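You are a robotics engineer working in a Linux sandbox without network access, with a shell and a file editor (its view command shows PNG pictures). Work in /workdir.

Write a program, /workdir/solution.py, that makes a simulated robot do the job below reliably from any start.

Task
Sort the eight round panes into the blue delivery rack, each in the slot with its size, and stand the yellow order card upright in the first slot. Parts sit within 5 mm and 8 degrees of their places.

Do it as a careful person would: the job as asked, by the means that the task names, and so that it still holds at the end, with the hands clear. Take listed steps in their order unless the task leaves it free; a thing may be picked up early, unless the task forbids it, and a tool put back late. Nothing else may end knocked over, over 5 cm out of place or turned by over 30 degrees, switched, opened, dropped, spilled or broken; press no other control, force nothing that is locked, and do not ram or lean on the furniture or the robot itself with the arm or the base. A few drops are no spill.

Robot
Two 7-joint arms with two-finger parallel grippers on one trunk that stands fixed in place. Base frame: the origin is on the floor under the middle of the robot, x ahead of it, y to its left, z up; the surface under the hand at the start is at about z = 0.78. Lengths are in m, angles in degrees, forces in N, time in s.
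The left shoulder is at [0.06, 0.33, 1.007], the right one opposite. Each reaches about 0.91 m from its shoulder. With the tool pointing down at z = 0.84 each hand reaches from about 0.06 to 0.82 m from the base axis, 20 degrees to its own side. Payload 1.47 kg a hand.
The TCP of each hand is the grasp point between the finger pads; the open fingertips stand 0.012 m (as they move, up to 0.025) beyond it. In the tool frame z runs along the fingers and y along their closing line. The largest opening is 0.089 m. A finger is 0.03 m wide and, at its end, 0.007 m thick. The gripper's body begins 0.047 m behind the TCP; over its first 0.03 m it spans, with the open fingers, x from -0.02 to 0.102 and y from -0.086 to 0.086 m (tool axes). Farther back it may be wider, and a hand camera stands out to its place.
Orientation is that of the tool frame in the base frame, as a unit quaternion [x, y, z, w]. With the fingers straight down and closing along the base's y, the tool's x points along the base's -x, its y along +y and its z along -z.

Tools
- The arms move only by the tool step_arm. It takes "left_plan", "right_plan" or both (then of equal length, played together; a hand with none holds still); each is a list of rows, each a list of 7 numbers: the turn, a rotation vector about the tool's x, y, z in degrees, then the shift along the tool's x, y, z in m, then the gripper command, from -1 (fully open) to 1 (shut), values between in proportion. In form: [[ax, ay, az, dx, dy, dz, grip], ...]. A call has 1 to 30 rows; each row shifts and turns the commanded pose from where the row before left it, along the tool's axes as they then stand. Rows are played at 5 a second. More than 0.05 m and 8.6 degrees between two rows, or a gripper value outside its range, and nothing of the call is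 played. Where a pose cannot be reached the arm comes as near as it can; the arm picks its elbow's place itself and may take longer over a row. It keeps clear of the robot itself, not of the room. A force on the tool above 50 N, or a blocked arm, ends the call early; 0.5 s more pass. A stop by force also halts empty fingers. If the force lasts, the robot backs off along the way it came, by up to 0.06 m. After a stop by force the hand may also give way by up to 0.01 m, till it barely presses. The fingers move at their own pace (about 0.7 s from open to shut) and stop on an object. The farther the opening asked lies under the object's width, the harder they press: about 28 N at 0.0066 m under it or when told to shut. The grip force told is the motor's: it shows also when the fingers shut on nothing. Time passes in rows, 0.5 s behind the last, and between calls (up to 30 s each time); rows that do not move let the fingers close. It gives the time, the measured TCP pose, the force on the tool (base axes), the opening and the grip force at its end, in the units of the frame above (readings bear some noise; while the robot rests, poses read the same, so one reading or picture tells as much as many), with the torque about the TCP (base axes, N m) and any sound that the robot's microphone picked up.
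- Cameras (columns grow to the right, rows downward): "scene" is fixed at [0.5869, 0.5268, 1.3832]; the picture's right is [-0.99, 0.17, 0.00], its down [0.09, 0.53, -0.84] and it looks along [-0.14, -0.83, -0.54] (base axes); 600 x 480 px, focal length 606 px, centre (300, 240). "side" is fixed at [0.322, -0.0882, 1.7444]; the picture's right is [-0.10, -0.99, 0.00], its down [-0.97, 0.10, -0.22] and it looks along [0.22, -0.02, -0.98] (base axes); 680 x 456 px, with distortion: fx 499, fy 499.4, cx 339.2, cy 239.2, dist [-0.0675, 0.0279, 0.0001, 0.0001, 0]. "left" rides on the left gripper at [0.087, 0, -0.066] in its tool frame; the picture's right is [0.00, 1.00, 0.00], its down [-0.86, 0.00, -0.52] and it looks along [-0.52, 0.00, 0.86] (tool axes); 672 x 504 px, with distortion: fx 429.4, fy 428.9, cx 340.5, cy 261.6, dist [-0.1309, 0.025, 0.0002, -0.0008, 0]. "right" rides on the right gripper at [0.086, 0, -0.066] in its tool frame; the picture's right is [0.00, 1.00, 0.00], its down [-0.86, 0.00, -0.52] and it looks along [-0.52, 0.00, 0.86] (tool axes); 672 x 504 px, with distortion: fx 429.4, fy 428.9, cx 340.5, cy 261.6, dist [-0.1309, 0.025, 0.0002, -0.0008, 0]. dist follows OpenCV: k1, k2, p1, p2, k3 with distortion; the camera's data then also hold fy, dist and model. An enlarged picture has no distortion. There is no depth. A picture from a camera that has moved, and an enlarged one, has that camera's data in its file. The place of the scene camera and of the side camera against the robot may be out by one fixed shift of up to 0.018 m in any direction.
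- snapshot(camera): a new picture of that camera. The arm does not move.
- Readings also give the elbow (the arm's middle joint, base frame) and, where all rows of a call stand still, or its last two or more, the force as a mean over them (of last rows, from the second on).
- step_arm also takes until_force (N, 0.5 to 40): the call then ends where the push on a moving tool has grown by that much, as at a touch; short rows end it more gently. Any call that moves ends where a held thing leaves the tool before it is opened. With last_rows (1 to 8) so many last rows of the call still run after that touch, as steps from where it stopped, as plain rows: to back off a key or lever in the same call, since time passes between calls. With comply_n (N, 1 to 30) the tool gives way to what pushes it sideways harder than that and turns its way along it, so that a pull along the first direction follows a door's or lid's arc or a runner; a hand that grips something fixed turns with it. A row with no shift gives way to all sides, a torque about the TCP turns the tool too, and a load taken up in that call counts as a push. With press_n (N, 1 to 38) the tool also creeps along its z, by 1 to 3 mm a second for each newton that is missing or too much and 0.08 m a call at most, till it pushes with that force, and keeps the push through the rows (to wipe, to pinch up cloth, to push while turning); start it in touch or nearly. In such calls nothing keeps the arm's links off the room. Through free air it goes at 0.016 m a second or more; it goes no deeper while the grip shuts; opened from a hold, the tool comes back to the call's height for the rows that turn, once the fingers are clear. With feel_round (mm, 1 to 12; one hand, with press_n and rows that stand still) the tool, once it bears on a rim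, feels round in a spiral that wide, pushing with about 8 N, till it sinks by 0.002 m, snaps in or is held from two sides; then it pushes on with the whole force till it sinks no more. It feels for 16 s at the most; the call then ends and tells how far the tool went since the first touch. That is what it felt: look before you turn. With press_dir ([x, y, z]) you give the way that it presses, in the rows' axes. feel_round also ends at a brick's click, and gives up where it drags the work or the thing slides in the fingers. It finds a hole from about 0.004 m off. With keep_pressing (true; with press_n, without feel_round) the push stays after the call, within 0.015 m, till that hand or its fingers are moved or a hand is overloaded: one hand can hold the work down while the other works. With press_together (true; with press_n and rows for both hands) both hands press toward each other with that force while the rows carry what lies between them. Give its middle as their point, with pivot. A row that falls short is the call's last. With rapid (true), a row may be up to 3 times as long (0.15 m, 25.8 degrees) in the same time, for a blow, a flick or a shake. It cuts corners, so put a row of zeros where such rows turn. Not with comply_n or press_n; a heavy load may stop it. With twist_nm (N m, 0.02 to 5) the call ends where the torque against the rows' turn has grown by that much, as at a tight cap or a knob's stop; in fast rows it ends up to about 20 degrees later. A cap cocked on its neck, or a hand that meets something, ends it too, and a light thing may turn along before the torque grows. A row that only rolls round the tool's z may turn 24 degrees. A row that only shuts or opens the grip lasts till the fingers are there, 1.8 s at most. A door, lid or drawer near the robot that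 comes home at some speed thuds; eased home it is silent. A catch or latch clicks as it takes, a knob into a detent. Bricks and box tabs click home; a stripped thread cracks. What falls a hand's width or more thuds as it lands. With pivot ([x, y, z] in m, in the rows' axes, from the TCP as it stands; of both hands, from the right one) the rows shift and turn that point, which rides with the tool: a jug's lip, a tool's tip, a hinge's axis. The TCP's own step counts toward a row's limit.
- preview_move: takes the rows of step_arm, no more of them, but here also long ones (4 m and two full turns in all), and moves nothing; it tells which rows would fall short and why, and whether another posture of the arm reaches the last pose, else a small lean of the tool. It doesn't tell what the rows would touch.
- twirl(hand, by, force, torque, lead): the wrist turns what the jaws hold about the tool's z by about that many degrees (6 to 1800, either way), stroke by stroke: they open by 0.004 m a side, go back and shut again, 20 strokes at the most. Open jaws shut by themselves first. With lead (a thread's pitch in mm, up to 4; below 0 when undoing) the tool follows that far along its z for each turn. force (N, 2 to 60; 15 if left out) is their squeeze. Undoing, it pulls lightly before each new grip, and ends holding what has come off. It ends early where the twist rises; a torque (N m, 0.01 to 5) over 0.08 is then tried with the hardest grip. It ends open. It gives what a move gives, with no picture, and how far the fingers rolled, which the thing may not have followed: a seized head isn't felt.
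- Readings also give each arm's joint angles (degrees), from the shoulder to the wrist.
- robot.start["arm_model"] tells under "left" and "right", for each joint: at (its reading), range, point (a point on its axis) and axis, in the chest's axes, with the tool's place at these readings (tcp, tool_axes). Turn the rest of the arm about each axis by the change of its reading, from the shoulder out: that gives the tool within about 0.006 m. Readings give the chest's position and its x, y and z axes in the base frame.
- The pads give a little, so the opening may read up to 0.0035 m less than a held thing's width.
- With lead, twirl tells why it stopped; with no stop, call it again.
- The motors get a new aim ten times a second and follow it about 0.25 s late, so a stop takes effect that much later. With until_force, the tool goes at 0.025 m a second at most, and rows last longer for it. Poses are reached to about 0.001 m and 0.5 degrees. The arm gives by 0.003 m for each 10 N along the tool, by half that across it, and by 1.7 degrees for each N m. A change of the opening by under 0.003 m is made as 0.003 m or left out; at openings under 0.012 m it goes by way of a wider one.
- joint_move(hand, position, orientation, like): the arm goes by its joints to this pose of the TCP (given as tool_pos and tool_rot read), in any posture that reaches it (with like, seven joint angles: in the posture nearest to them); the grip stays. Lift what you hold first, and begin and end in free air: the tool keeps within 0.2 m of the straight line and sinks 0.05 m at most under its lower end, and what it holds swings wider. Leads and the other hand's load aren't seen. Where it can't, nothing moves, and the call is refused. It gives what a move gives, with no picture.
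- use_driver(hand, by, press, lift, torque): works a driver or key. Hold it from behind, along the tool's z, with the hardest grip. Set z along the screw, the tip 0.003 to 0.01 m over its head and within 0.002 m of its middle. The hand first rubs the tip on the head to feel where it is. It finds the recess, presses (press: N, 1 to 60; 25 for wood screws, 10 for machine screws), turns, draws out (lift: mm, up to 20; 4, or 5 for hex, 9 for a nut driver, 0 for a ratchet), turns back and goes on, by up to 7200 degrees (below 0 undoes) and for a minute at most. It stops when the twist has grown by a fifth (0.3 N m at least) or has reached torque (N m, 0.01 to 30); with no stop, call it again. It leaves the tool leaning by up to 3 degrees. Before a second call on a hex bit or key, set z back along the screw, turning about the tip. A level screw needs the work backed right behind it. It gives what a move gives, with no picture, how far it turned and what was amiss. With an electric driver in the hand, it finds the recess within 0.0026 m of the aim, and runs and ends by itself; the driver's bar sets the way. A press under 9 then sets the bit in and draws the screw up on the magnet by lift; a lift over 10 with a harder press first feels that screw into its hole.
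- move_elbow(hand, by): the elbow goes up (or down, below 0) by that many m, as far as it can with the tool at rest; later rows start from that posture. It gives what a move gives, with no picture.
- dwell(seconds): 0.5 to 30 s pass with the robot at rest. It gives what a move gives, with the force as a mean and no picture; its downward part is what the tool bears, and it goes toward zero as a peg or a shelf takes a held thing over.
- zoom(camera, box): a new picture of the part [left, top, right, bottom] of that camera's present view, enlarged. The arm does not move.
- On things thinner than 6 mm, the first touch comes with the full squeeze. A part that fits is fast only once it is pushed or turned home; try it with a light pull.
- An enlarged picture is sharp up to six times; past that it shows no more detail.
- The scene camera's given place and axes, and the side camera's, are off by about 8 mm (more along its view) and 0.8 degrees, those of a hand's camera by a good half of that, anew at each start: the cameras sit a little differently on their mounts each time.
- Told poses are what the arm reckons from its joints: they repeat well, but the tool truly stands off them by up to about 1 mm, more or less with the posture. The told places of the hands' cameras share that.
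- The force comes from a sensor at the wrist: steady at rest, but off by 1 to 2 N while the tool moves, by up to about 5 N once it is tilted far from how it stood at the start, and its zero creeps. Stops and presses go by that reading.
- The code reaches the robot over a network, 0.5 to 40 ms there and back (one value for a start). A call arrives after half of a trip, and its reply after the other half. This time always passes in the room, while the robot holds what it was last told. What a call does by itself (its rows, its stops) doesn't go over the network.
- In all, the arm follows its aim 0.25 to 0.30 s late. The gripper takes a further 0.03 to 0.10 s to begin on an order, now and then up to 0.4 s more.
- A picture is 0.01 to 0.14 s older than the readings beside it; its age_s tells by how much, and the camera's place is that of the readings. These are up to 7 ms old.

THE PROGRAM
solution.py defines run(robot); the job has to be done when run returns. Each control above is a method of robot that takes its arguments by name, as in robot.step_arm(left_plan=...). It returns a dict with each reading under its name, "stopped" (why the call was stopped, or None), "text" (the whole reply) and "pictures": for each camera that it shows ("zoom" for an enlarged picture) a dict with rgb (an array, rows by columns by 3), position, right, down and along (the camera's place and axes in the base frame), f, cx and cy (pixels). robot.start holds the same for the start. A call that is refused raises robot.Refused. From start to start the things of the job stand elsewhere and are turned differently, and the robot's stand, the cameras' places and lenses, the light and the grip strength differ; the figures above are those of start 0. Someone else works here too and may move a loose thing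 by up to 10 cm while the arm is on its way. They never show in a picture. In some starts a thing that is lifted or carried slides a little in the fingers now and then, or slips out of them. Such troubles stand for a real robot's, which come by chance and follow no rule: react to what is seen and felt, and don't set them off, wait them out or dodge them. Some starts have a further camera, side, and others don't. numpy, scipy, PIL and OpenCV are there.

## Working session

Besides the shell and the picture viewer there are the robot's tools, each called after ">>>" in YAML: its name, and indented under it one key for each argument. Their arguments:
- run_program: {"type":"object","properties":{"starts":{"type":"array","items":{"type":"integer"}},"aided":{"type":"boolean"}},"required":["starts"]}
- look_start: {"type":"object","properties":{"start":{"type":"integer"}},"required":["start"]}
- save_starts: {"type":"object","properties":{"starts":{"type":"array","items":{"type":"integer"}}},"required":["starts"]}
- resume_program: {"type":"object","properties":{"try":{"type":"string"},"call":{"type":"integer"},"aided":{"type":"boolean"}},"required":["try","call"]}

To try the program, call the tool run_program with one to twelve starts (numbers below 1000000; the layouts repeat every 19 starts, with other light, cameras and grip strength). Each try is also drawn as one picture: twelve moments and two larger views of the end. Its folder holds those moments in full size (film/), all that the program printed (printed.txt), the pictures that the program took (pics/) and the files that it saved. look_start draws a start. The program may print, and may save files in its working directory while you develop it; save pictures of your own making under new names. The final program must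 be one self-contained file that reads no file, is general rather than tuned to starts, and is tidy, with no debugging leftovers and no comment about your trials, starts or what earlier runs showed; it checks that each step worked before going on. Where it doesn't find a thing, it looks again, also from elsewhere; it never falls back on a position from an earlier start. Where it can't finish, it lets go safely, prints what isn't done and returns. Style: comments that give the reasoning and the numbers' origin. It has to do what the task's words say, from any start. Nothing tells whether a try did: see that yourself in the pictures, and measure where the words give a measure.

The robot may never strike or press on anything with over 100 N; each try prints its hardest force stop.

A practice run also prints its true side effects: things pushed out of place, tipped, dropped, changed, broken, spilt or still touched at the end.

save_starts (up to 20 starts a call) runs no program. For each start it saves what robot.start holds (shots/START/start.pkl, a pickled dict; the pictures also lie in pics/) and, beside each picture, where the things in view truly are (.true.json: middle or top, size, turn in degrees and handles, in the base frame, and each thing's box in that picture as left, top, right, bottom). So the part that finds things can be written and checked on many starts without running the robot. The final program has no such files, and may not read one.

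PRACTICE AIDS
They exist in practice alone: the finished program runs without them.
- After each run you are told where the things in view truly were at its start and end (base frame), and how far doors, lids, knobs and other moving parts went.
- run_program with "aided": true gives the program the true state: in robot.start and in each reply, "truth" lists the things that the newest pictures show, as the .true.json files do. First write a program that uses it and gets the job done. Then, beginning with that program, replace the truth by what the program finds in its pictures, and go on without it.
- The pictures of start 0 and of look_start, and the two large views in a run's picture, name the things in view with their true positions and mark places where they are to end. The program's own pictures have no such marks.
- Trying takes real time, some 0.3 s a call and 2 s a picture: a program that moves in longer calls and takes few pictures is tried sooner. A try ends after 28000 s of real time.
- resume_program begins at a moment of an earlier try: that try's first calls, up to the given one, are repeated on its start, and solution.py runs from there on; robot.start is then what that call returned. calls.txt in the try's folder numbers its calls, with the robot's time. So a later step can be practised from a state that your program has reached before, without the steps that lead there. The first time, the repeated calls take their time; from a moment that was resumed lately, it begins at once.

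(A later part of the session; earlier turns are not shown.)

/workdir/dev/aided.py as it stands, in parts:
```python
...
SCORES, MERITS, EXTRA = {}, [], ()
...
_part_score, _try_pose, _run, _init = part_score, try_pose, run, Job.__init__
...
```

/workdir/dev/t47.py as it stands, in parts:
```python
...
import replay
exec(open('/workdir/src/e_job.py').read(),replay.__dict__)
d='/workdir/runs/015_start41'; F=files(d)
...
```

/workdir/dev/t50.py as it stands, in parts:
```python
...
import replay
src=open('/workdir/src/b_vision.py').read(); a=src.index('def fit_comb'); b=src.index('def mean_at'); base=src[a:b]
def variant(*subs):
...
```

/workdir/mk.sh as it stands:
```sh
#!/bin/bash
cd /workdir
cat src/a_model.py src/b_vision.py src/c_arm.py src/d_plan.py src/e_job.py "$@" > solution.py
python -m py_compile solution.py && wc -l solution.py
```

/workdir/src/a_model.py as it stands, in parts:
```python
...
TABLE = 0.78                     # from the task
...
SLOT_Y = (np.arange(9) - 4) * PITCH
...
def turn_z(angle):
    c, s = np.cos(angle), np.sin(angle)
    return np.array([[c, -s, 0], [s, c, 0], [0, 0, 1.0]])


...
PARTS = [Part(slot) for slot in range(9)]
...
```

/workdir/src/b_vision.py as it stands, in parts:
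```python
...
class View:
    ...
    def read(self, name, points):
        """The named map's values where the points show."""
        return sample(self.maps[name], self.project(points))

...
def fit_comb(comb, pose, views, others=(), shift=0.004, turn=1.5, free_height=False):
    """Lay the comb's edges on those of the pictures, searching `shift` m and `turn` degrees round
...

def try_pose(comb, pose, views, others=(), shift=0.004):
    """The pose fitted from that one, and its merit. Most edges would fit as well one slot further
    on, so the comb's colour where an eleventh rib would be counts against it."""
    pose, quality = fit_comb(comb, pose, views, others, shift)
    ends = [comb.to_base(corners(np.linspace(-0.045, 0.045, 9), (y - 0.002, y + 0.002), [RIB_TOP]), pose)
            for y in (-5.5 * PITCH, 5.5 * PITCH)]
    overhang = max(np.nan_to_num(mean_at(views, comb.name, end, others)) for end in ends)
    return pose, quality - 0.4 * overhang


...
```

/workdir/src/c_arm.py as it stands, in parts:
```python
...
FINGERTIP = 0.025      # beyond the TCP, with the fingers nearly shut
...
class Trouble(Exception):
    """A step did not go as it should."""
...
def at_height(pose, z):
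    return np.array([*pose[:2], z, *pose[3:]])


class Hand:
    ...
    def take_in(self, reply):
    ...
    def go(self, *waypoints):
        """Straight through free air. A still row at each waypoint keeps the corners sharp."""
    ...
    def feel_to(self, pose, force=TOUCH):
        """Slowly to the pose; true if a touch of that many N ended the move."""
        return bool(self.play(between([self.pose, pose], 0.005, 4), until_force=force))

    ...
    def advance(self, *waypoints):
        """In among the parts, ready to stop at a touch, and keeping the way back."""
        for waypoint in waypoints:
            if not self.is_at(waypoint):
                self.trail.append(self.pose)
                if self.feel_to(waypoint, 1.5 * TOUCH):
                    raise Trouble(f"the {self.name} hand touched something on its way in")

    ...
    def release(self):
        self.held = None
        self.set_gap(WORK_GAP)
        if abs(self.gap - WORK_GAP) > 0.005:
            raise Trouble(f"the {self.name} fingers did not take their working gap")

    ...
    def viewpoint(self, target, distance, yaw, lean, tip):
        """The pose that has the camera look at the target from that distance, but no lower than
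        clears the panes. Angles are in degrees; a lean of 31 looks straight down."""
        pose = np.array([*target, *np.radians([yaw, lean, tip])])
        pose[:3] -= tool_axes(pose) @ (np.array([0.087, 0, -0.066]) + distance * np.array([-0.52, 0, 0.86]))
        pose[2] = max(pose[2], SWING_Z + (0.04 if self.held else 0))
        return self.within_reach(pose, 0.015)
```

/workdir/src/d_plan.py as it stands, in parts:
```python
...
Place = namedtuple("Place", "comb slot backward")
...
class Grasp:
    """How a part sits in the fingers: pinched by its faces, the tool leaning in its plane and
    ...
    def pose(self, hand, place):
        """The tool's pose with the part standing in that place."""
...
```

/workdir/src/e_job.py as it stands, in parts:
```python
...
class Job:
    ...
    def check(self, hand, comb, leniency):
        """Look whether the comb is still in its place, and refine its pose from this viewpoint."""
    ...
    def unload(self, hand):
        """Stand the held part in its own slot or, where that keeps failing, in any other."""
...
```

```bash
cd /workdir; cat src/e_*.py; cat dev/aided.py dev/logger.py dev/measure.py
```

```text
# ---------------------------------------------------------------------------------------------
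# The job
# ---------------------------------------------------------------------------------------------
PARK = (0.24, 0.6, 1.2)  # beside the trunk, off the work and out of the other arm's way
# Viewpoints of the right hand (y of the aim, yaw, lean, tip); the left hand's are their mirror
# images. They differ in all three angles, which is what brings out the error of the mount.
TOUR = [(-0.18, 140, 10, 0), (-0.05, 90, 30, 0), (-0.15, 30, 25, 12), (-0.05, -40, 20, 0),
        (0.05, -85, 8, -12), (0.0, -125, 0, 10)]
MIDDLE = (0.53, 0.0)  # of what both arms reach: where to look while the combs are not yet found
# Where a tour aims (ahead, outward): first at the middle of the work, then, to look again, nearer
# and wider, and farther ahead.
AIMS = [(0.0, 0.0), (-0.06, 0.1), (0.06, -0.05)]
# Offsets (along the slot, across it) to try when a part meets the comb's top. The V centres a
# pane along its slot; the card has only 1 mm of play between two flat-topped end stops.
PANE_OFFSETS = np.array([(0, 0), (0, 1), (0, -1), (0, 2), (0, -2)]) / 1000
CARD_OFFSETS = np.array([(0, 0), (1.3, 0), (-1.3, 0), (2.6, 0), (-2.6, 0), (0, 1), (0, -1),
                         (3.9, 0), (-3.9, 0), (5.2, 0), (-5.2, 0)]) / 1000
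# A part scores about 0.55 where it stands, and up to 0.2 in an empty slot beside it. One that is
# still missing at a second and third look is let off with less.
PRESENT = (0.3, 0.27, 0.24)
IN_PLACE = 0.3     # merit of a fit to one picture: about 0.6 on the comb and 0.15 beside it
MAX_SLIDE = 0.009  # a third of the depth of the grip
MAX_ATTEMPTS = 10  # for each part; a move counts one, a move that ends in trouble two
MAX_SURVEYS = 16   # an untroubled job takes two


class Job:
    def __init__(self, robot):
        self.hands = [Hand(robot, "left"), Hand(robot, "right")]
        self.combs = self.stand, self.rack = Comb("stand"), Comb("rack")
        self.calibrated = False
        self.bar = dict.fromkeys(self.combs, IN_PLACE)
        self.attempts = dict.fromkeys(PARTS, 0)
        self.backward = dict.fromkeys(PARTS, False)
        self.lost = set()   # parts that show in no slot
        self.stuck = set()  # parts for which there is no plan until another one has been moved
        self.begun = None

    # --- Getting about -----------------------------------------------------------------------
    def park(self, hand):
        place = np.array(PARK) * [1, hand.side, 1]
        if np.linalg.norm(hand.pose[:3] - place) > 0.02:
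            wind = np.clip(hand.pose[3] - hand.heading(hand.pose), -2, 2)
            pose = np.array([*place, hand.heading(place) + wind, 0, 0])
            hand.travel(pose)
            if hand.held:
                hand.swing(pose)

    def travel(self, hand, pose):
        """One hand at a time works over the table."""
        for other in self.hands:
            if other is not hand:
                self.park(other)
        hand.travel(pose)

    # --- Knowing where things are ------------------------------------------------------------
    def where(self, part):
        return next((Place(comb, comb.holds.index(part), self.backward[part])
                     for comb in self.combs if part in comb.holds), None)

    def is_home(self, part):
        return self.rack.holds[part.slot] is part

    def holder(self):
        return next((hand for hand in self.hands if hand.held), None)

    def tour(self, hand, ahead, outward):
        middle = np.mean([comb.pose[:2] for comb in self.combs], axis=0) if self.calibrated else MIDDLE
        outward = max(outward + hand.side * middle[1], -0.05)  # an arm doesn't reach far across
        stops = [hand.viewpoint([middle[0] + ahead, hand.side * (outward - y), TABLE + 0.03], 0.42,
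                                -hand.side * yaw, lean, -hand.side * tip) for y, yaw, lean, tip in TOUR]
        if abs(stops[-1][3] - hand.pose[3]) < abs(stops[0][3] - hand.pose[3]):
            stops.reverse()
        views = []
        for pose in stops:
            with contextlib.suppress(FellShort):  # a picture from nearly there serves as well
                self.travel(hand, pose)
            views.append(hand.look())
        hand.cast = np.median([view.cast for view in views], axis=0)
        return views

    def calibrate(self, tours):
        """Work out how each hand's camera sits on its mount, and find the combs with that; false if
        the pictures don't tell."""
        def adopt(hand, error):
            hand.error = error
            for view in tours[hand]:
                view.eye, view.axes = corrected(view.told, error)

        for hand, views in tours.items():
            error = mount_error(views)
            if error is None:
                return False
            adopt(hand, error)
        all_views = sum(tours.values(), [])
        if not self.find_combs(all_views):
            return False
        # Features fix the camera's place along the fingers only weakly; the table's height does it well.
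        for hand, views in tours.items():
            high = np.mean([fit_comb(comb, comb.pose, views, free_height=True)[0][2] for comb in self.combs]) - TABLE
            adopt(hand, hand.error + high * np.array([0, -0.52, 0.86, 0, 0, 0]))
        for comb in self.combs:
            comb.pose = fit_comb(comb, comb.pose, all_views)[0]
        self.calibrated = True
        return True

    def find_combs(self, views):
        for comb in self.combs:
            pose = find_comb(comb, views)
            if pose is None:
                return False
            if comb.pose is not None and np.linalg.norm((pose - comb.pose)[:2]) > 0.006:
                print(f"The {comb.name} has been moved.")
                self.bar[comb] = IN_PLACE
            comb.pose = pose
        return True

    def read_slots(self, views, least):
        """Give each part the slot that shows it best, all told. Gives the parts that show in none."""
        holder = self.holder()
        parts = [part for part in PARTS if not (holder and part is holder.held.part)]
        places = list(itertools.product(self.combs, range(9)))
        # What is known from before or by touch counts a little, so that only clear sight overrules it.
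        scores = np.array([[part_score(comb, slot, part, views) + 0.1 * (comb.holds[slot] is part)
                            for comb, slot in places] for part in parts])
        for comb in self.combs:
            comb.holds = [None] * 9
        for i, k in zip(*linear_sum_assignment(np.maximum(scores, least), maximize=True)):
            if scores[i, k] > least:
                comb, slot = places[k]
                comb.holds[slot] = parts[i]
        return {part for part in parts if not self.where(part)}

    def survey(self):
        """Find the combs and what stands in them, looking again from elsewhere for what is missing.
        False if the combs are not to be found."""
        missing = None
        for aim, least in zip(AIMS, PRESENT):
            inner_first = sorted(self.hands, key=lambda hand: abs(hand.pose[1]))
            tours = {hand: self.tour(hand, *aim) for hand in inner_first}
            views = sum(tours.values(), [])
            if self.find_combs(views) if self.calibrated else self.calibrate(tours):
                missing = self.read_slots(views, least)
                if missing <= self.lost:
                    break
        if missing is not None:
            self.lost = missing
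        return missing is not None

    def check(self, hand, comb, leniency):
        """Look whether the comb is still in its place, and refine its pose from this viewpoint."""
        other = self.rack if comb is self.stand else self.stand
        views, others = [hand.look()], [other.outer(), *other.contents()]
        # The two hands may disagree by 5 mm, but a wide search alone can settle on a wrong edge.
        pose, merit = max((try_pose(comb, comb.pose, views, others, shift) for shift in (0.003, 0.005, 0.007)),
                          key=lambda fit: fit[1])
        if merit < leniency * self.bar[comb]:
            # Should a survey find it unmoved, it merely shows badly, and less has to do next time.
            self.bar[comb] *= 0.7
            raise Trouble(f"the {comb.name} does not show where it stood")
        comb.pose = pose

    # --- Handling one part -------------------------------------------------------------------
    def approach(self, hand, grasp, way):
        """To just over the slot. Gives the tool's pose for the part standing in it."""
        lifted, bend, above = way.poses
        self.travel(hand, above)
        self.check(hand, way.place.comb, 1)
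        hand.advance(bend, lifted)
        self.check(hand, way.place.comb, 0.6)  # from close by, the model's small faults show more
        seated = grasp.pose(hand, way.place)
        hand.trail.append(at_height(seated, lifted[2]))
        hand.go(hand.trail[-1])
        return seated

    def insert(self, hand, place, seated, slide=0.0):
        """Lower the held part until it stands in the slot, and let go."""
        part = hand.held.part
        # A touch lower than the chamfers can only be the slot's floor. A slide lets the part touch
        # sooner; the picture tells it only roughly, so half of it is allowed for.
        limit = seated[2] + RIB_TOP - CHAMFER_Z - part.bottom - 0.001 + slide / 2
        for k, offset in enumerate(CARD_OFFSETS if part.is_card else PANE_OFFSETS):
            aim = seated + [*turn_z(place.comb.pose[3])[:2, :2] @ offset, 0, 0, 0, 0]
            if k:
                clear = hand.pose[2] + 0.007
                hand.go(at_height(hand.pose, clear), at_height(aim, clear))
            if not hand.feel_to(at_height(aim, aim[2] - 0.008)):
                raise Trouble(f"{part.name} met no floor in its slot")
            if hand.pose[2] < limit:
                place.comb.holds[place.slot], self.backward[part] = part, place.backward
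                return hand.release()
        raise Trouble(f"{part.name} would not go into its slot")

    def pick(self, hand, grasp, way):
        part, place = grasp.part, way.place
        seated = self.approach(hand, grasp, way)
        for last in (False, False, True):
            if hand.feel_to(seated):
                raise Trouble(f"the fingers touched something on their way down over {part.name}")
            hand.set_gap(0)
            place.comb.holds[place.slot] = None
            if not EMPTY_GAP < hand.gap < part.thick + 0.003:
                hand.release()
                raise Trouble(f"the fingers did not close on {part.name}")
            hand.held = grasp
            depth = hand.depth_in_fingers()
            if hand.feel_to(hand.trail[-1], 2 * TOUCH):  # the heaviest pane itself weighs 2 N
                self.insert(hand, place, seated)
                raise Trouble(f"{part.name} stuck in its slot")
            slide = depth - hand.depth_in_fingers()
            if slide < MAX_SLIDE or last:
                break
            print(f"{part.name.capitalize()} slid {1000 * slide:.0f} mm in the fingers: taking a new grip.")
            self.insert(hand, place, seated, slide)
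        hand.trail.pop()
        hand.withdraw()

    def put(self, hand, way):
        self.insert(hand, way.place, self.approach(hand, hand.held, way))
        hand.withdraw()

    # --- Choosing what to do -----------------------------------------------------------------
    def spare_places(self, part):
        return [Place(comb, slot, backward) for comb in self.combs for slot in range(0 if part.is_card else 1, 9)
                for backward in (False, True) if not comb.holds[slot] and (comb, slot) != (self.rack, part.slot)]

    def plan_home(self, part, backward):
        """Straight to the part's own slot, or else to a spare one from where the other hand or
        another grip gets it there."""
        if self.rack.holds[part.slot]:
            return None
        room, source, home = Room(self.combs, part), self.where(part), Place(self.rack, part.slot, backward)
        if direct := plan_carry(self.hands, room, part, source, home):
            return direct
        plans = []
        for place in self.spare_places(part):
            first = plan_carry(self.hands, room, part, source, place)
            if first and (second := plan_carry(self.hands, room, part, place, home)):
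                plans.append(first._replace(cost=first.cost + second.cost))
        return cheapest(plans)

    def plan_room(self, part):
        """A move that takes another part out of this one's way."""
        def hinders(other, place):
            # In its slot, or so near and so much taller that the hand, which spans two slots to
            # each side, has no room.
            return any(comb is place.comb and abs(slot - place.slot) < np.clip(other.slot - part.slot, 1, 3)
                       for comb, slot in (self.where(part)[:2], (self.rack, part.slot)))

        for other in PARTS[::-1]:
            source = self.where(other)
            if other is not part and source and hinders(other, source):
                room = Room(self.combs, other)
                if plan := cheapest(plan_carry(self.hands, room, other, source, place)
                                    for place in self.spare_places(other) if not hinders(other, place)):
                    return plan
        return None

    def unload(self, hand):
        """Stand the held part in its own slot or, where that keeps failing, in any other."""
        part = hand.held.part
        room, way = Room(self.combs, part), None
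        if self.attempts[part] <= MAX_ATTEMPTS // 2 and not self.rack.holds[part.slot]:
            way = find_way(hand, room, hand.held, Place(self.rack, part.slot, False))
        way = way or cheapest(find_way(hand, room, hand.held, place) for place in self.spare_places(part))
        if not way:
            raise Trouble(f"no slot is within reach for {part.name}")
        self.put(hand, way)

    def next_part(self):
        """Largest first, as on the leaflet: then no taller pane stands by in the stand, and one
        side is always free in the rack. A part once begun is seen through."""
        if self.holder():
            return self.holder().held.part
        waiting = [part for part in PARTS[::-1] if self.where(part) and not self.is_home(part)
                   and self.attempts[part] < MAX_ATTEMPTS and part not in self.stuck]
        if self.begun not in waiting:
            self.begun = waiting[0] if waiting else None
        return self.begun

    def deliver(self, part):
        """One move for this part's sake. It ends with its writing to the front if it possibly can."""
        if hand := self.holder():
            self.attempts[part] += 1
            self.unload(hand)
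        elif plan := self.plan_home(part, False) or self.plan_home(part, True) or self.plan_room(part):
            self.attempts[part] += 1
            self.stuck.clear()
            self.pick(plan.hand, plan.grasp, plan.way_out)
            self.put(plan.hand, plan.way_in)
        else:
            print(f"There is no safe way for {part.name} as things stand.")
            self.stuck.add(part)

    def work(self):
        """A survey comes first, after each trouble, and last, as the check that nothing is left to do."""
        for hand in self.hands:
            hand.release()
        for _ in range(MAX_SURVEYS):
            part = None
            try:
                if not self.survey():
                    return print("Giving up: the stand and the rack were not both found.")
                if not self.next_part():
                    return
                while part := self.next_part():
                    self.deliver(part)
            except Trouble as trouble:
                print(f"Looking again: {trouble}.")
                if part:
                    self.attempts[part] += 1
                for hand in self.hands:
                    hand.withdraw()
        print("Giving up: the troubles don't end.")


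def run(robot):
    job = Job(robot)
    try:
        job.work()
    except (Trouble, robot.Refused) as trouble:
        print(f"Giving up: {trouble}.")
    for hand in job.hands:
        steps = [Hand.withdraw, job.unload, job.park] if hand.held else [Hand.withdraw, job.park]
        for step in steps:
            try:
                step(hand)
            except (Trouble, robot.Refused) as trouble:
                print(f"While clearing the work: {trouble}.")
    undone = [part for part in PARTS if not job.is_home(part)]
    for part in undone:
        place = job.where(part)
        state = f"stands in slot {place.slot + 1} of the {place.comb.name}" if place else "is in no slot"
        print(f"Not done: {part.name} {state}.")
    if not undone:
        print("The eight panes and the order card stand in their slots.")

class Watched(Job):
    "the unaided job, with its beliefs compared to the truth"
    def true_pose(s, comb):
        t = [t for k, t in s.robot.truth.items() if k[0] == ("delivery rack" if comb.is_rack else "pane stand")]
        if not t: return comb.pose
        t = t[0]; a = np.radians(t["yaw"]); d = 0.014 * comb.is_rack
        return np.array([t["centre"][0] - d * np.cos(a), t["centre"][1] - d * np.sin(a), t["foot_top_z"][0], a])
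    def off(s, comb):
        t = s.true_pose(comb); d = comb.pose - t; d[:3] = turn_z(t[3]).T @ d[:3] * 1000; d[3] = np.degrees(wrap(d[3]))
        return d[[0, 1, 3]]
    def read_slots(s, views, least):
        SCORES.clear(); r = super().read_slots(views, least)
        own = [SCORES.pop((c, k, p)) for c in s.combs for k, p in enumerate(c.holds) if p]
        print("S", s.robot.n, "%.1f" % max(abs(s.off(c)[:2]).max() for c in s.combs), *["".join(str(p.slot) if p else "-" for p in c.holds) for c in s.combs], "%.2f %.2f" % (min(own), max(SCORES.values())))
        return r
    def check(s, hand, comb, leniency):
        try:
            super().check(hand, comb, leniency)
        finally:
            if MERITS[-1] < 0.35 * leniency or abs(s.off(comb)[1]) > 3: print("   check", s.robot.n, comb.name, round(MERITS[-1], 2), s.off(comb))
    def insert(s, hand, place, seated, slide=0.0):
        n = s.robot.n; part = hand.held.part
        super().insert(hand, place, seated, slide)
        h = (hand.pose[2] - seated[2]) * 1000
        if s.robot.n - n > 2 or abs(h) > 12: print("   insert", n, part.name, "calls", s.robot.n - n, "height %.1f" % h)
    def deliver(s, part):
        k = (part.slot, s.attempts[part])
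        if k in NUDGE:
            c = s.combs[NUDGE[k][0]]; d = NUDGE[k][1]
            c.pose = np.append(c.to_base([d[0], d[1], 0]), c.pose[3] + np.radians(d[2])); print("NUDGE", k, c.name, d)
        super().deliver(part)
        if EXTRA and part.slot in EXTRA: s.survey()
SCORES, MERITS, EXTRA = {}, [], ()
NUDGE = {}
_part_score, _try_pose, _run, _init = part_score, try_pose, run, Job.__init__
def part_score(c, k, p, views):
    SCORES[c, k, p] = _part_score(c, k, p, views); return SCORES[c, k, p]
def try_pose(*a):
    r = _try_pose(*a); MERITS.append(r[1]); return r
def init(s, robot): _init(s, robot); s.robot = robot
Job.__init__ = init; Job = Watched
def run(robot):
    robot = Logged(robot)
    try:
        _run(robot)
    except Exception:
        print(traceback.format_exc()[-600:])
    robot.save()

import pickle, time, traceback
np.set_printoptions(precision=2, suppress=True, linewidth=200)
class Logged:
    def __init__(s, robot):
        s.r, s.start, s.Refused, s.log, s.truth, s.n = robot, robot.start, robot.Refused, [], {}, 0
        s.see(robot.start); s.wall = {}; s.t0 = time.time()
    def see(s, r):
        if r.get("truth"):
            s.now = r["truth"]
            for t in r["truth"]:
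                s.truth[t["name"], max(t.get("size", [0]))] = t
    def __getattr__(s, name):
        def call(**k):
            t = time.time()
            try: r = getattr(s.r, name)(**k)
            except s.Refused as e:
                print("  REFUSED", s.n, name, str(e)[:150]); raise
            s.n += 1; s.see(r)
            s.wall[name] = s.wall.get(name, 0) + time.time() - t
            if r.get("stopped") and "as much as was asked" not in r["stopped"]: print("  STOP", s.n, r["stopped"])
            for a in r:
                if "sound" in a or "hear" in a: print("  SOUND", s.n, a, r[a])
            s.log.append((s.n, name, k, {a: b for a, b in r.items() if a != "pictures"},
                          {c: {a: b for a, b in p.items() if a != "rgb"} for c, p in r.get("pictures", {}).items()}))
            return r
        return call
    def save(s):
        0 and print("WALL", {k: round(v) for k, v in s.wall.items()}, round(time.time() - s.t0), "cpu", round(time.process_time()))
        pickle.dump(s.log, open("log.pkl", "wb"))
# paste "truly, at the end" lines on stdin: offsets of each part from its slot
import sys,re,numpy as np
for line in sys.stdin:
    if 'middle' not in line: continue
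    tag=line.split()[0]
    T=[(n.strip(),np.array(eval(c)),float(a)) for n,c,a in re.findall(r'([a-z ]+) middle (\[[^\]]*\]), turned (-?[\d.]+)',line)]
    _,c,a=[t for t in T if 'rack' in t[0]][0]; r=np.radians(a); R=np.array([[np.cos(r),-np.sin(r)],[np.sin(r),np.cos(r)]]); o=c[:2]-R@[.014,0]
    panes=[t for t in T if 'pane' in t[0] and 'stand' not in t[0]]; out=[]
    for (n,p,b),k in zip(panes+[t for t in T if 'card' in t[0]],(4,1,6,3,8,2,7,5,0)):
        z=.78+(.014+(.0325+.005*k)/np.cos(np.pi/6) if k else .062)
        out.append((np.linalg.norm([*(R.T@(p[:2]-o)-[0,(k-4)*.031]),p[2]-z])*1000,abs((b-a+90)%180-90),abs((b-a+180)%360-180)>90))
    out=np.array(out); print(tag,len(out),'parts, worst %.1f mm, %.0f deg, turned round: %d'%(out[:,0].max(),out[:,1].max(),out[:,2].sum()))
```

```bash
cd /workdir; cat dev/t56.py dev/checks.py; ls runs | tail -30; ls runs/016_start50 | head; sed -n 1,30p runs/016_start50/printed.txt
```

```text
from checks import *
rng=np.random.default_rng(0); rows=[]
def best(c,p,V,O,S):
    q,m=max((fit_comb(c,p+[0,0,z/1000,0],V,O,shift=s/1000,free_height=True) for z,s in itertools.product((0,-3,3),S)),key=lambda r:r[1])
    z=q[2]; q[2]=TABLE; return q,m,z-TABLE
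for d in UN[int(sys.argv[1])::2]:
    T=dict(zip(('stand','rack'),true_combs(num(d))))
    for part,k,comb,other,v in checks(d):
        slot=comb.holds.index(part) if part in comb.holds else part.slot; t=T[comb.name]; mid=[0,SLOT_Y[slot],0]; O=[other.outer(),*other.contents()]
        err=lambda p,q,z:[*(turn_z(p[3]).T@(comb.to_base(mid,p)-t.to_base(mid))*1000)[:2],z*1000,q]
        if k==0:
            far=best(comb,np.append(comb.to_base([*rng.uniform(-.004,.004,2),0]),comb.pose[3]+np.radians(rng.uniform(-.3,.3))),[v],O,(4,7)); v0=v; res=[far]*2
        else: res=[best(comb,far[0],[v],O,[2]),best(comb,far[0],[v0,v],O,[2])]
        rows.append((d,slot,k,comb.name,hand_of(v.file),np.array([[err(*r)] for r in res])))
pickle.dump((['narrow','joint'],rows),open(f'/workdir/v/t50_{sys.argv[1]}.pkl','wb'))
# the check pictures of untroubled unaided runs, with the state of the combs at each
from replay import *
import replay
def mk(f,err=np.zeros(6),part=None,cast=None):
    meta=json.load(open(f[:-3]+'json')); eye,ax=told_pose(meta); M=np.array([[0,-.8552,-.5183],[1,0,0],[0,-.5183,.8552]])
    axes=ax@Rotation.from_matrix(M).as_matrix().T; pos=eye-axes@[0.087 if 'left' in f else .086,0,-.066]
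    blinds=[placed(solid(points*[1.2,1.1,1]+[0,0,0.002]),pos,axes) for points in (JAW_POINTS,KNUCKLE_POINTS)]
    if part:
        lean=-Rotation.from_matrix(axes@FINGERS_DOWN).as_euler('ZYX')[1]
        blinds.append(placed(Grasp(part,lean,0).body(0.003),pos,axes))
    v=View({**meta,'rgb':cv2.imread(f)[:,:,::-1].copy()},err,blinds,cast); v.pos=pos; v.file=f; return v
def files(d): return [x for x in sorted(glob.glob(d+'/pics/*.png'),key=lambda f:int(os.path.basename(f).split('_')[0])) if '/000_' not in x]
def hand_of(f): return 'left' if 'left' in f else 'right'
def calib(d):
    c=d+'/cal.pkl'
    if not os.path.exists(c):
        F=files(d)[:12]; out={}; cs=true_combs(num(d)); allv=[]
        for h in ('left','right'):
            G=[f for f in F if h in f]; e=mount_error([mk(f) for f in G]); V=[mk(f,e) for f in G]
            high=np.mean([fit_comb(k,k.pose,V,free_height=True)[0][2] for k in cs])-TABLE; e[:3]+=high*np.array([0,-.52,.86])
            V=[mk(f,e) for f in G]; out[h]=e,np.median([v.cast for v in V],axis=0); allv+=V
        out['poses']=[fit_comb(k,k.pose,allv)[0] for k in cs]
        pickle.dump(out,open(c,'wb'))
    return pickle.load(open(c,'rb'))
def checks(d):
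    F=files(d)
    if len(F)!=78 and 'start50' not in d: return
    C=calib(d); st,rk=true_combs(num(d)); st.pose,rk.pose=C['poses']
    for i,part in enumerate(PARTS[::-1]):
        G=F[12+6*i:18+6*i]; e,cast=C[hand_of(G[0])]
        for k in (0,1): yield part,k,st,rk,mk(G[k],e,None,cast)
        st.holds[st.holds.index(part)]=None
        for k in (0,1): yield part,k,rk,st,mk(G[4+k],e,part,cast)
        rk.holds[part.slot]=part
UN=[d for d in sorted(glob.glob('/workdir/runs/01[4-9]_start*')) if len(files(d))==78 or '016_start50' in d]
014_start32
014_start33
014_start34
014_start35
014_start36
014_start37
014_start38
014_start39
014_start40
015_start41
015_start42
015_start43
015_start44
015_start45
015_start46
015_start47
015_start48
015_start49
015_start52
016_start50
016_start51
016_start53
016_start54
016_start55
016_start56
016_start57
016_start58
016_start59
016_start60
017_start50
cal.pkl
calls.txt
film
film.png
pics
printed.txt
solution.py
Looking again: the order card would not go into its slot.
Looking again: the order card would not go into its slot.
Looking again: the order card would not go into its slot.
Looking again: the order card would not go into its slot.
Looking again: the order card would not go into its slot.
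Looking again: the order card would not go into its slot.
Looking again: the order card would not go into its slot.
Looking again: the order card would not go into its slot.
Looking again: the order card would not go into its slot.
Looking again: the order card would not go into its slot.
Looking again: the order card would not go into its slot.
Looking again: the order card would not go into its slot.
The stand has been moved.
Looking again: the order card would not go into its slot.
Looking again: the order card would not go into its slot.
Looking again: the order card would not go into its slot.
Looking again: the order card would not go into its slot.
Giving up: the troubles don't end.
While clearing the work: the order card would not go into its slot.
Not done: the order card is in no slot.
```

```bash
cd /workdir; ls -la --time-style=full-iso runs/017_start50 runs/016_start50 runs/016_start60; cat runs/017_start50/printed.txt | head -30; diff runs/017_start50/solution.py solution.py | head -100; tail -3 runs/017_start50/calls.txt
```

```text
runs/016_start50:
total 1556
drwxr-xr-x  4 agent agent    4096 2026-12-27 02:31:53.991209981 +0000 .
drwxr-xr-x 88 agent agent    4096 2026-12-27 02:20:48.095178147 +0000 ..
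-rw-r--r--  1 agent agent     551 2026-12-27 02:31:53.995209981 +0000 cal.pkl
-rw-r--r--  1 agent agent   23550 1970-01-01 00:00:00.000000000 +0000 calls.txt
drwxr-xr-x  2 agent agent    4096 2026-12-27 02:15:32.663163067 +0000 film
-rw-r--r--  1 agent agent 1460584 1970-01-01 00:00:00.000000000 +0000 film.png
drwxr-xr-x  2 agent agent   20480 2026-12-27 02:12:49.878227036 +0000 pics
-rw-r--r--  1 agent agent    1097 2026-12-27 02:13:42.298139757 +0000 printed.txt
-rw-r--r--  1 agent agent   59577 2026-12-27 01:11:21.915642571 +0000 solution.py

runs/016_start60:
total 1500
drwxr-xr-x  4 agent agent    4096 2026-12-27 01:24:24.423016386 +0000 .
drwxr-xr-x 88 agent agent    4096 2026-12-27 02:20:48.095178147 +0000 ..
-rw-r--r--  1 agent agent    5239 1970-01-01 00:00:00.000000000 +0000 calls.txt
drwxr-xr-x  2 agent agent    4096 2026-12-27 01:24:24.395016385 +0000 film
-rw-r--r--  1 agent agent 1441096 1970-01-01 00:00:00.000000000 +0000 film.png
drwxr-xr-x  2 agent agent    4096 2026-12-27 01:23:38.687670746 +0000 pics
-rw-r--r--  1 agent agent     179 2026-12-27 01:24:00.675397490 +0000 printed.txt
-rw-r--r--  1 agent agent   59577 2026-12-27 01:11:59.522897881 +0000 solution.py

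runs/017_start50:
total 1508
drwxr-xr-x  4 agent agent    4096 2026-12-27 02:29:48.367203975 +0000 .
drwxr-xr-x 88 agent agent    4096 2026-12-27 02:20:48.095178147 +0000 ..
-rw-r--r--  1 agent agent    4432 1970-01-01 00:00:00.000000000 +0000 calls.txt
drwxr-xr-x  2 agent agent    4096 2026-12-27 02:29:48.363203975 +0000 film
-rw-r--r--  1 agent agent 1451059 1970-01-01 00:00:00.000000000 +0000 film.png
drwxr-xr-x  2 agent agent    4096 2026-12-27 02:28:55.132745195 +0000 pics
-rw-r--r--  1 agent agent     923 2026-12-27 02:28:55.143201431 +0000 printed.txt
-rw-r--r--  1 agent agent   60428 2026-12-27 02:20:48.101780703 +0000 solution.py
{'stopped': None, 't': 374.3}
now tcp [541.5  61.3 919.1] card in tool [-0.7   0.43 26.1 ] {'centre': [0.542, 0.062, 0.893], 'size': [0.072, 0.002, 0.056], 'yaw': -160.0, 'tilt': 0, 'foot_top_z': [0.865, 0.921]} gap 0.0015 F [-0.7, 0.1, -0.3] None
down tcp [541.2  61.9 891.1] card in tool [-1.16  0.65 26.1 ] {'centre': [0.542, 0.063, 0.865], 'size': [0.072, 0.002, 0.056], 'yaw': -160.0, 'tilt': 0, 'foot_top_z': [0.837, 0.893]} gap 0.0015 F [-1.0, 0.8, 0.3] stopped in row 8 (left hand): the force on the tool changed by as much as was asked; the commanded pose now lies on the row's line, as far along as the tool got
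t: 377.4
left_tool_pos: [0.5412, 0.0619, 0.8911]
left_tool_rot: [-0.174, 0.985, 0.002, -0.001]
left_ft_force: [-1.0, 0.8, 0.3]
left_ft_torque: [0.02, -0.04, -0.01]
left_finger_gap: 0.0015
left_grasp_force: 18.7
left_joint angles: [50.4, 21.4, -23.9, 104.0, 10.0, 56.9, -137.5]
left_elbow: [0.173, 0.2
1132,1145d1131
< 
< def run(robot):
<     np.set_printoptions(precision=2, suppress=True, linewidth=200)
<     s = robot.start
<     print({k: v for k, v in s.items() if k in ("stopped", "t")})
<     def show(tag, r):
<         p = robot.snapshot(camera="left"); R = Rotation.from_quat(r["left_tool_rot"]).as_matrix(); pos = np.array(r["left_tool_pos"])
<         for t in p.get("truth", []):
<             if t["name"] == "order card":
<                 print(tag, "tcp", pos * 1000, "card in tool", R.T @ (t["centre"] - pos) * 1000, {k: v for k, v in t.items() if k in ("centre", "yaw", "tilt", "size", "foot_top_z")},
<                       "gap", r["left_finger_gap"], "F", r["left_ft_force"], r["stopped"])
<     r = robot.dwell(seconds=0.5); show("now", r)
<     r = robot.step_arm(left_plan=[[0, 0, 0, 0, 0, 0.005, 1]] * 12, until_force=4); show("down", r)
<     print(r["text"][:300])
215 375.3 s snapshot
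216 377.4 s step_arm
217 377.4 s snapshot
```

```bash
cd /workdir; ls runs/*/log.pkl | wc -l; cat > dev/t57.py <<'E'
import pickle,glob,numpy as np
np.set_printoptions(precision=1,suppress=True,linewidth=200)
for f in sorted(glob.glob('/workdir/runs/01[0-5]*/log.pkl')):
    L=pickle.load(open(f,'rb')); run=[]
    for n,name,k,r,p in L:
        if name!='step_arm': continue
        h='left' if 'left_plan' in k else 'right'
        if k.get('until_force')==4 and r['stopped'] and r[h+'_finger_gap']<0.007: run.append((r[h+'_tool_pos'],r[h+'_finger_gap']))
        elif r[h+'_finger_gap']>0.01:
            if len(run)>1:
                P=np.array([x[0] for x in run])*1000; print(f.split('/')[-2],'card' if run[0][1]<0.003 else 'pane',P[:-1,2]-P[-1,2], np.linalg.norm(P[-1,:2]-P[0,:2]).round(1))
            run=[]
E
python dev/t57.py
```

```text
53
011_start22 card [22.6] 1.4
011_start25 card [20.4] 0.4
011_start26 pane [32.5] 1.1
011_start30 card [22.7 22.7] 2.0
013_start12 pane [53.8 53.2 53.3 53.6 53.1] 295.5
```

```bash
cd /workdir; sed -n 205,217p runs/017_start50/calls.txt; cat > dev/e4.py <<'E'

def run(robot):
    np.set_printoptions(precision=2, suppress=True, linewidth=200)
    r = robot.dwell(seconds=0.5)
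    T = {t["name"]: t for t in robot.snapshot(camera="left")["truth"]}
    T.update({t["name"]: t for t in robot.snapshot(camera="scene")["truth"]})
    rk, cd = T["delivery rack"], T["order card"]
    a = np.radians(rk["yaw"]); R = turn_z(a); o = np.array(rk["centre"]) - R @ [0.014, 0, 0]
    off = R.T @ (np.array(cd["centre"]) - o) - [0, SLOT_Y[0], 0]
    print("card off", off[:2] * 1000, rk["foot_top_z"], cd["foot_top_z"])
    robot.start.update(r)
    h = Hand.__new__(Hand); h.robot, h.name, h.side, h.held, h.grip = robot, "left", 1, None, 1.0
    h.shoulder = np.array([0.06, 0.33, 1.007]); h.take_in(r)
    h.held = Grasp(PARTS[0], 0, 0)
    base = h.pose.copy(); base[:2] -= (R @ off)[:2]
    z0 = base[2] - cd["foot_top_z"][0] + TABLE  # tool height with the card's foot on the table
    for x in (0, 2.5):
        out = []
        for y in (np.arange(-6, 6.1, 1) if x == 0 else (-5, -3, -1.5, 0, 1.5, 3, 5)):
            aim = base + [*(R @ [x, y, 0])[:2] / 1000, 0, 0, 0, 0]
            h.go(at_height(h.pose, z0 + 0.067), at_height(aim, z0 + 0.067))
            h.feel_to(at_height(aim, z0 + 0.026))
            out.append((y, round((h.pose[2] - z0) * 1000, 1)))
        print(x, " ".join("%g:%.1f" % o for o in out))
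    out = []
    for x in np.arange(-2, 2.1, 0.5):
        aim = base + [*(R @ [x, 0, 0])[:2] / 1000, 0, 0, 0, 0]
        h.go(at_height(h.pose, z0 + 0.067), at_height(aim, z0 + 0.067))
        h.feel_to(at_height(aim, z0 + 0.026))
        out.append((x, round((h.pose[2] - z0) * 1000, 1)))
    print("x", " ".join("%g:%.1f" % o for o in out))
E
./mk.sh dev/e4.py
```

```text
205 360.7 s snapshot
206 363.5 s step_arm
207 363.5 s snapshot
208 365.2 s step_arm
209 368.0 s step_arm
210 368.0 s snapshot
211 373.3 s step_arm
212 373.3 s snapshot
213 374.3 s step_arm
214 375.3 s dwell
215 375.3 s snapshot
216 377.4 s step_arm
217 377.4 s snapshot
1162 solution.py
```

>>> resume_program:
  try: "016_start50"
  call: 213
  aided: true

```text
start 50: the program ran to its end; ended at 463 s after 61 calls; force stops 0; side effects: pr slip is still touched; picture: runs/018_start50/film.png
truly, at the start (base frame, m): delivery rack middle [0.571, -0.055, 0.809], turned -160.0 degrees; round pane middle [0.425, 0.234, 0.854], turned -90.0 degrees; round pane middle [0.456, 0.234, 0.837], turned -90.0 degrees; round pane middle [0.487, 0.234, 0.866], turned -90.0 degrees; round pane middle [0.518, 0.233, 0.849], turned -90.0 degrees; round pane middle [0.549, 0.233, 0.878], turned -90.0 degrees; round pane middle [0.58, 0.233, 0.843], turned -90.0 degrees; round pane middle [0.611, 0.233, 0.872], turned -90.0 degrees; round pane middle [0.642, 0.233, 0.86], turned -90.0 degrees; order card middle [0.394, 0.234, 0.842], turned -90.0 degrees; pane stand middle [0.518, 0.233, 0.809], turned -90.0 degrees
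truly, at the end (base frame, m): delivery rack middle [0.571, -0.055, 0.809], turned -160.0 degrees; round pane middle [0.584, -0.051, 0.854], turned -160.0 degrees; round pane middle [0.552, 0.037, 0.837], turned -160.0 degrees; round pane middle [0.605, -0.109, 0.866], turned -160.0 degrees; round pane middle [0.574, -0.022, 0.849], turned -160.0 degrees; round pane middle [0.627, -0.167, 0.878], turned -160.0 degrees; round pane middle [0.563, 0.007, 0.843], turned -160.0 degrees; round pane middle [0.616, -0.138, 0.872], turned -160.0 degrees; round pane middle [0.595, -0.08, 0.86], turned -160.0 degrees; order card middle [0.541, 0.065, 0.842], turned -160.0 degrees; pane stand middle [0.519, 0.234, 0.809], turned -90.0 degrees; leaflet middle [0.809, 0.096, 0.913], turned -89.0 degrees; curled sandpaper middle [0.721, -0.282, 0.801], its own corners [[0.758, -0.307, 0.83], [0.683, -0.26, 0.83], [0.692, -0.244, 0.81], [0.767, -0.29, 0.809]], 36% lying open
card off [1.23 4.14] [0.78, 0.839] [0.865, 0.921]
0 -6:58.9 -5:58.9 -4:58.8 -3:55.1 -2:54.6 -1:55.5 0:33.9 1:33.8 2:55.4 3:56.0 4:57.8 5:58.7 6:59.0
2.5 -5:58.8 -3:55.4 -1.5:56.6 0:56.8 1.5:56.7 3:56.3 5:59.1
x -2:56.8 -1.5:56.7 -1:56.8 -0.5:33.8 0:33.6 0.5:34.0 1:33.7 1.5:33.6 2:33.6
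```

```bash
cd /workdir; cp -r src v/src_016; python - <<'E'
import re
def sub(f,a,b):
    s=open(f).read(); assert s.count(a)==1,(f,a,s.count(a)); open(f,'w').write(s.replace(a,b))
V='src/b_vision.py'; J='src/e_job.py'
sub(V,'''def try_pose(comb, pose, views, others=(), shift=0.004):''','''def try_pose(comb, pose, views, others=(), **search):''')
sub(V,'''    pose, quality = fit_comb(comb, pose, views, others, shift)
    ends''','''    pose, quality = fit_comb(comb, pose, views, others, **search)
    ends''')
sub(J,'''# Offsets (along the slot, across it) to try when a part meets the comb's top. The V centres a
# pane along its slot; the card has only 1 mm of play between two flat-topped end stops.
PANE_OFFSETS = np.array([(0, 0), (0, 1), (0, -1), (0, 2), (0, -2)]) / 1000
CARD_OFFSETS = np.array([(0, 0), (1.3, 0), (-1.3, 0), (2.6, 0), (-2.6, 0), (0, 1), (0, -1),
                         (3.9, 0), (-3.9, 0), (5.2, 0), (-5.2, 0)]) / 1000
''','''# A part drops in within about 1 mm of its slot's middle. If it meets the comb's top instead, it is
# tried again so many steps (along the slot, across it) from its lowest touch, up to 5 mm away.
STEP = 0.0013
CROSS = [(k * x, k * y) for k in range(1, 5) for x, y in ((1, 0), (-1, 0), (0, 1), (0, -1))]
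''')
sub(J,'''    def check(self, hand, comb, leniency):
        """Look whether the comb is still in its place, and refine its pose from this viewpoint."""''','''    def check(self, hand, comb, shifts, leniency):
        """Look whether the comb is still within these distances of its place, and refine its pose
        from this viewpoint."""''')
sub(J,'''        # The two hands may disagree by 5 mm, but a wide search alone can settle on a wrong edge.
        pose, merit = max((try_pose(comb, comb.pose, views, others, shift) for shift in (0.003, 0.005, 0.007)),
                          key=lambda fit: fit[1])
''','''        # The camera's height may be out by 3 mm. Held to a wrong height, the fit would take one
        # edge of each chamfer for the other.
        pose, merit = max((try_pose(comb, comb.pose + [0, 0, z, 0], views, others, shift=shift, free_height=True)
                           for z in (0, -0.003, 0.003) for shift in shifts), key=lambda fit: fit[1])
''')
sub(J,'''does not show where it stood")
        comb.pose = pose
''','''does not show where it stood")
        comb.pose = at_height(pose, TABLE)
''')
sub(J,'''        self.check(hand, way.place.comb, 1)
        hand.advance(bend, lifted)
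        self.check(hand, way.place.comb, 0.6)  # from close by, the model's small faults show more
''','''        # The two hands may disagree by 5 mm, but a wide search alone can settle on a wrong edge.
        self.check(hand, way.place.comb, (0.004, 0.007), 1)
        hand.advance(bend, lifted)
        self.check(hand, way.place.comb, (0.002,), 0.6)  # from close by, the model's small faults show more
''')
sub(J,'''        for k, offset in enumerate(CARD_OFFSETS if part.is_card else PANE_OFFSETS):
            aim = seated + [*turn_z(place.comb.pose[3])[:2, :2] @ offset, 0, 0, 0, 0]
            if k:
                clear = hand.pose[2] + 0.007
                hand.go(at_height(hand.pose, clear), at_height(aim, clear))
            if not hand.feel_to(at_height(aim, aim[2] - 0.008)):
                raise Trouble(f"{part.name} met no floor in its slot")
            if hand.pose[2] < limit:
                place.comb.holds[place.slot], self.backward[part] = part, place.backward
                return hand.release()
        raise Trouble(f"{part.name} would not go into its slot")
''','''        # The V centres a pane along its slot; the card has to pass between two flat-topped end stops.
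        steps = [(x, y) for x, y in CROSS if part.is_card or x == 0]
        spot = lowest = (0, 0)
        touches, clear = {}, hand.trail[-1][2]
        while spot:
            aim = seated + [*turn_z(place.comb.pose[3])[:2, :2] @ spot * STEP, 0, 0, 0, 0]
            if touches:
                hand.go(at_height(hand.pose, clear), at_height(aim, clear))
            if not hand.feel_to(at_height(aim, aim[2] - 0.008)):
                raise Trouble(f"{part.name} met no floor in its slot")
            if hand.pose[2] < limit:
                place.comb.holds[place.slot], self.backward[part] = part, place.backward
                return hand.release()
            touches[spot] = hand.pose[2]
            if touches[spot] < touches[lowest] - 0.0007:  # touches on one level repeat to 0.3 mm
                lowest = spot
            around = [(lowest[0] + x, lowest[1] + y) for x, y in steps]
            spot = next((spot for spot in around if spot not in touches), None)
        self.refused.add((part, place.comb, place.slot))
        raise Trouble(f"{part.name} would not go into its slot")
''')
sub(J,'''        self.begun = None

''','''        self.refused = set()  # (part, comb, slot) where the part would not go in
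        self.begun = None

''')
sub(J,'''        return [Place(comb, slot, backward) for comb in self.combs for slot in range(0 if part.is_card else 1, 9)
                for backward in (False, True) if not comb.holds[slot] and (comb, slot) != (self.rack, part.slot)]
''','''        barred = self.refused | {(part, self.rack, part.slot)}
        return [Place(comb, slot, backward) for comb in self.combs for slot in range(0 if part.is_card else 1, 9)
                for backward in (False, True) if not comb.holds[slot] and (part, comb, slot) not in barred]
''')
sub(J,'''    def next_part(self):''','''    def set_down(self, hand):
        """The last resort for a part that no slot takes: lower it until it rests on something, and let go."""
        hand.trail.append(hand.pose)
        if not hand.feel_to(at_height(hand.pose, TABLE + FINGERTIP)):
            raise Trouble(f"there is nothing under {hand.held.part.name} to set it on")
        hand.release()

    def next_part(self):''')
E
sed -n '/^def run/,$p' src/e_job.py
```

```text
def run(robot):
    job = Job(robot)
    try:
        job.work()
    except (Trouble, robot.Refused) as trouble:
        print(f"Giving up: {trouble}.")
    for hand in job.hands:
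        steps = [Hand.withdraw, job.unload, job.park] if hand.held else [Hand.withdraw, job.park]
        for step in steps:
            try:
                step(hand)
            except (Trouble, robot.Refused) as trouble:
                print(f"While clearing the work: {trouble}.")
    undone = [part for part in PARTS if not job.is_home(part)]
    for part in undone:
        place = job.where(part)
        state = f"stands in slot {place.slot + 1} of the {place.comb.name}" if place else "is in no slot"
        print(f"Not done: {part.name} {state}.")
    if not undone:
        print("The eight panes and the order card stand in their slots.")
```

```bash
cd /workdir; python - <<'E'
def sub(f,a,b):
    s=open(f).read(); assert s.count(a)==1,(f,a,s.count(a)); open(f,'w').write(s.replace(a,b))
J='src/e_job.py'
sub(J,'''    def set_down(self, hand):
        """The last resort for a part that no slot takes: lower it until it rests on something, and let go."""
        hand.trail.append(hand.pose)
        if not hand.feel_to(at_height(hand.pose, TABLE + FINGERTIP)):
            raise Trouble(f"there is nothing under {hand.held.part.name} to set it on")
        hand.release()
''','''    def let_go(self, hand):
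        """A part that is still held at the end goes into any slot or, as the last resort, is lowered
        until it rests on something."""
        if hand.held:
            with contextlib.suppress(Trouble):
                self.unload(hand)
        if hand.held:
            hand.trail.append(hand.pose)
            if not hand.feel_to(at_height(hand.pose, TABLE + FINGERTIP)):
                raise Trouble(f"there is nothing under {hand.held.part.name} to set it on")
            hand.release()
''')
sub(J,'''        steps = [Hand.withdraw, job.unload, job.park] if hand.held else [Hand.withdraw, job.park]
        for step in steps:
''','''        for step in (Hand.withdraw, job.let_go, Hand.withdraw, job.park):
''')
A='dev/aided.py'
sub(A,'''    def check(s, hand, comb, leniency):
        try:
            super().check(hand, comb, leniency)
        finally:
            if MERITS[-1] < 0.35 * leniency or abs(s.off(comb)[1]) > 3: print("   check", s.robot.n, comb.name, round(MERITS[-1], 2), s.off(comb))
''','''    def check(s, hand, comb, shifts, leniency):
        try:
            MERITS.clear(); super().check(hand, comb, shifts, leniency)
        finally:
            if max(MERITS) < 0.4 * leniency or abs(s.off(comb)[1]) > 2.5: print("   check", s.robot.n, comb.name, round(max(MERITS), 2), s.off(comb))
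''')
sub(A,'''        n = s.robot.n; part = hand.held.part
''','''        n = s.robot.n; part = hand.held.part
        if part.slot in MISS: seated = seated + [*turn_z(place.comb.pose[3])[:2, :2] @ MISS[part.slot] / 1000, 0, 0, 0, 0]
''')
sub(A,'''NUDGE = {}
''','''NUDGE, MISS = {}, {}
''')
sub(A,'''def try_pose(*a):
    r = _try_pose(*a);''','''def try_pose(*a, **k):
    r = _try_pose(*a, **k);''')
E
echo 'MISS = {8: (0, 4.5), 7: (0, -3), 6: (2, -5.5), 5: (0, 2), 3: (0, 7), 1: (-2, -4), 0: (2.5, -4.5)}' > dev/x.py
./mk.sh dev/logger.py dev/aided.py dev/x.py; awk 'length>120' src/*
```

```text
1236 solution.py
```

>>> run_program:
  starts: [50]
  aided: true

```text
start 50: the program ran to its end; ended at 567 s after 322 calls; force stops 0; side effects: none; picture: runs/019_start50/film.png
truly, at the start (base frame, m): delivery rack middle [0.571, -0.055, 0.809], turned -160.0 degrees; round pane middle [0.425, 0.234, 0.854], turned -90.0 degrees; round pane middle [0.456, 0.234, 0.837], turned -90.0 degrees; round pane middle [0.487, 0.234, 0.866], turned -90.0 degrees; round pane middle [0.518, 0.233, 0.849], turned -90.0 degrees; round pane middle [0.549, 0.233, 0.878], turned -90.0 degrees; round pane middle [0.58, 0.233, 0.843], turned -90.0 degrees; round pane middle [0.611, 0.233, 0.872], turned -90.0 degrees; round pane middle [0.642, 0.233, 0.86], turned -90.0 degrees; order card middle [0.394, 0.234, 0.842], turned -90.0 degrees; pane stand middle [0.518, 0.233, 0.809], turned -90.0 degrees
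truly, at the end (base frame, m): delivery rack middle [0.571, -0.055, 0.809], turned -160.0 degrees; round pane middle [0.584, -0.051, 0.854], turned -160.0 degrees; round pane middle [0.552, 0.036, 0.837], turned -160.0 degrees; round pane middle [0.605, -0.109, 0.866], turned -160.0 degrees; round pane middle [0.573, -0.022, 0.849], turned -160.0 degrees; round pane middle [0.626, -0.167, 0.877], turned -160.0 degrees; round pane middle [0.563, 0.007, 0.843], turned -160.0 degrees; round pane middle [0.616, -0.138, 0.872], turned -160.0 degrees; round pane middle [0.595, -0.08, 0.86], turned -160.0 degrees; order card middle [0.541, 0.067, 0.842], turned -160.0 degrees
S 30 2.0 041638275 --------- 0.50 0.26
Looking again: the 95 mm pane would not go into its slot.
S 194 1.8 0-1---2-- ----45678 0.74 0.15
   check 198 rack 0.55 [-0.79  3.02 -0.46]
   insert 201 the 95 mm pane calls 22 height 0.7
   insert 263 the 75 mm pane calls 2 height 15.8
   insert 284 the order card calls 10 height 16.4
S 321 1.7 --------- 012345678 0.88 0.19
The eight panes and the order card stand in their slots.
```

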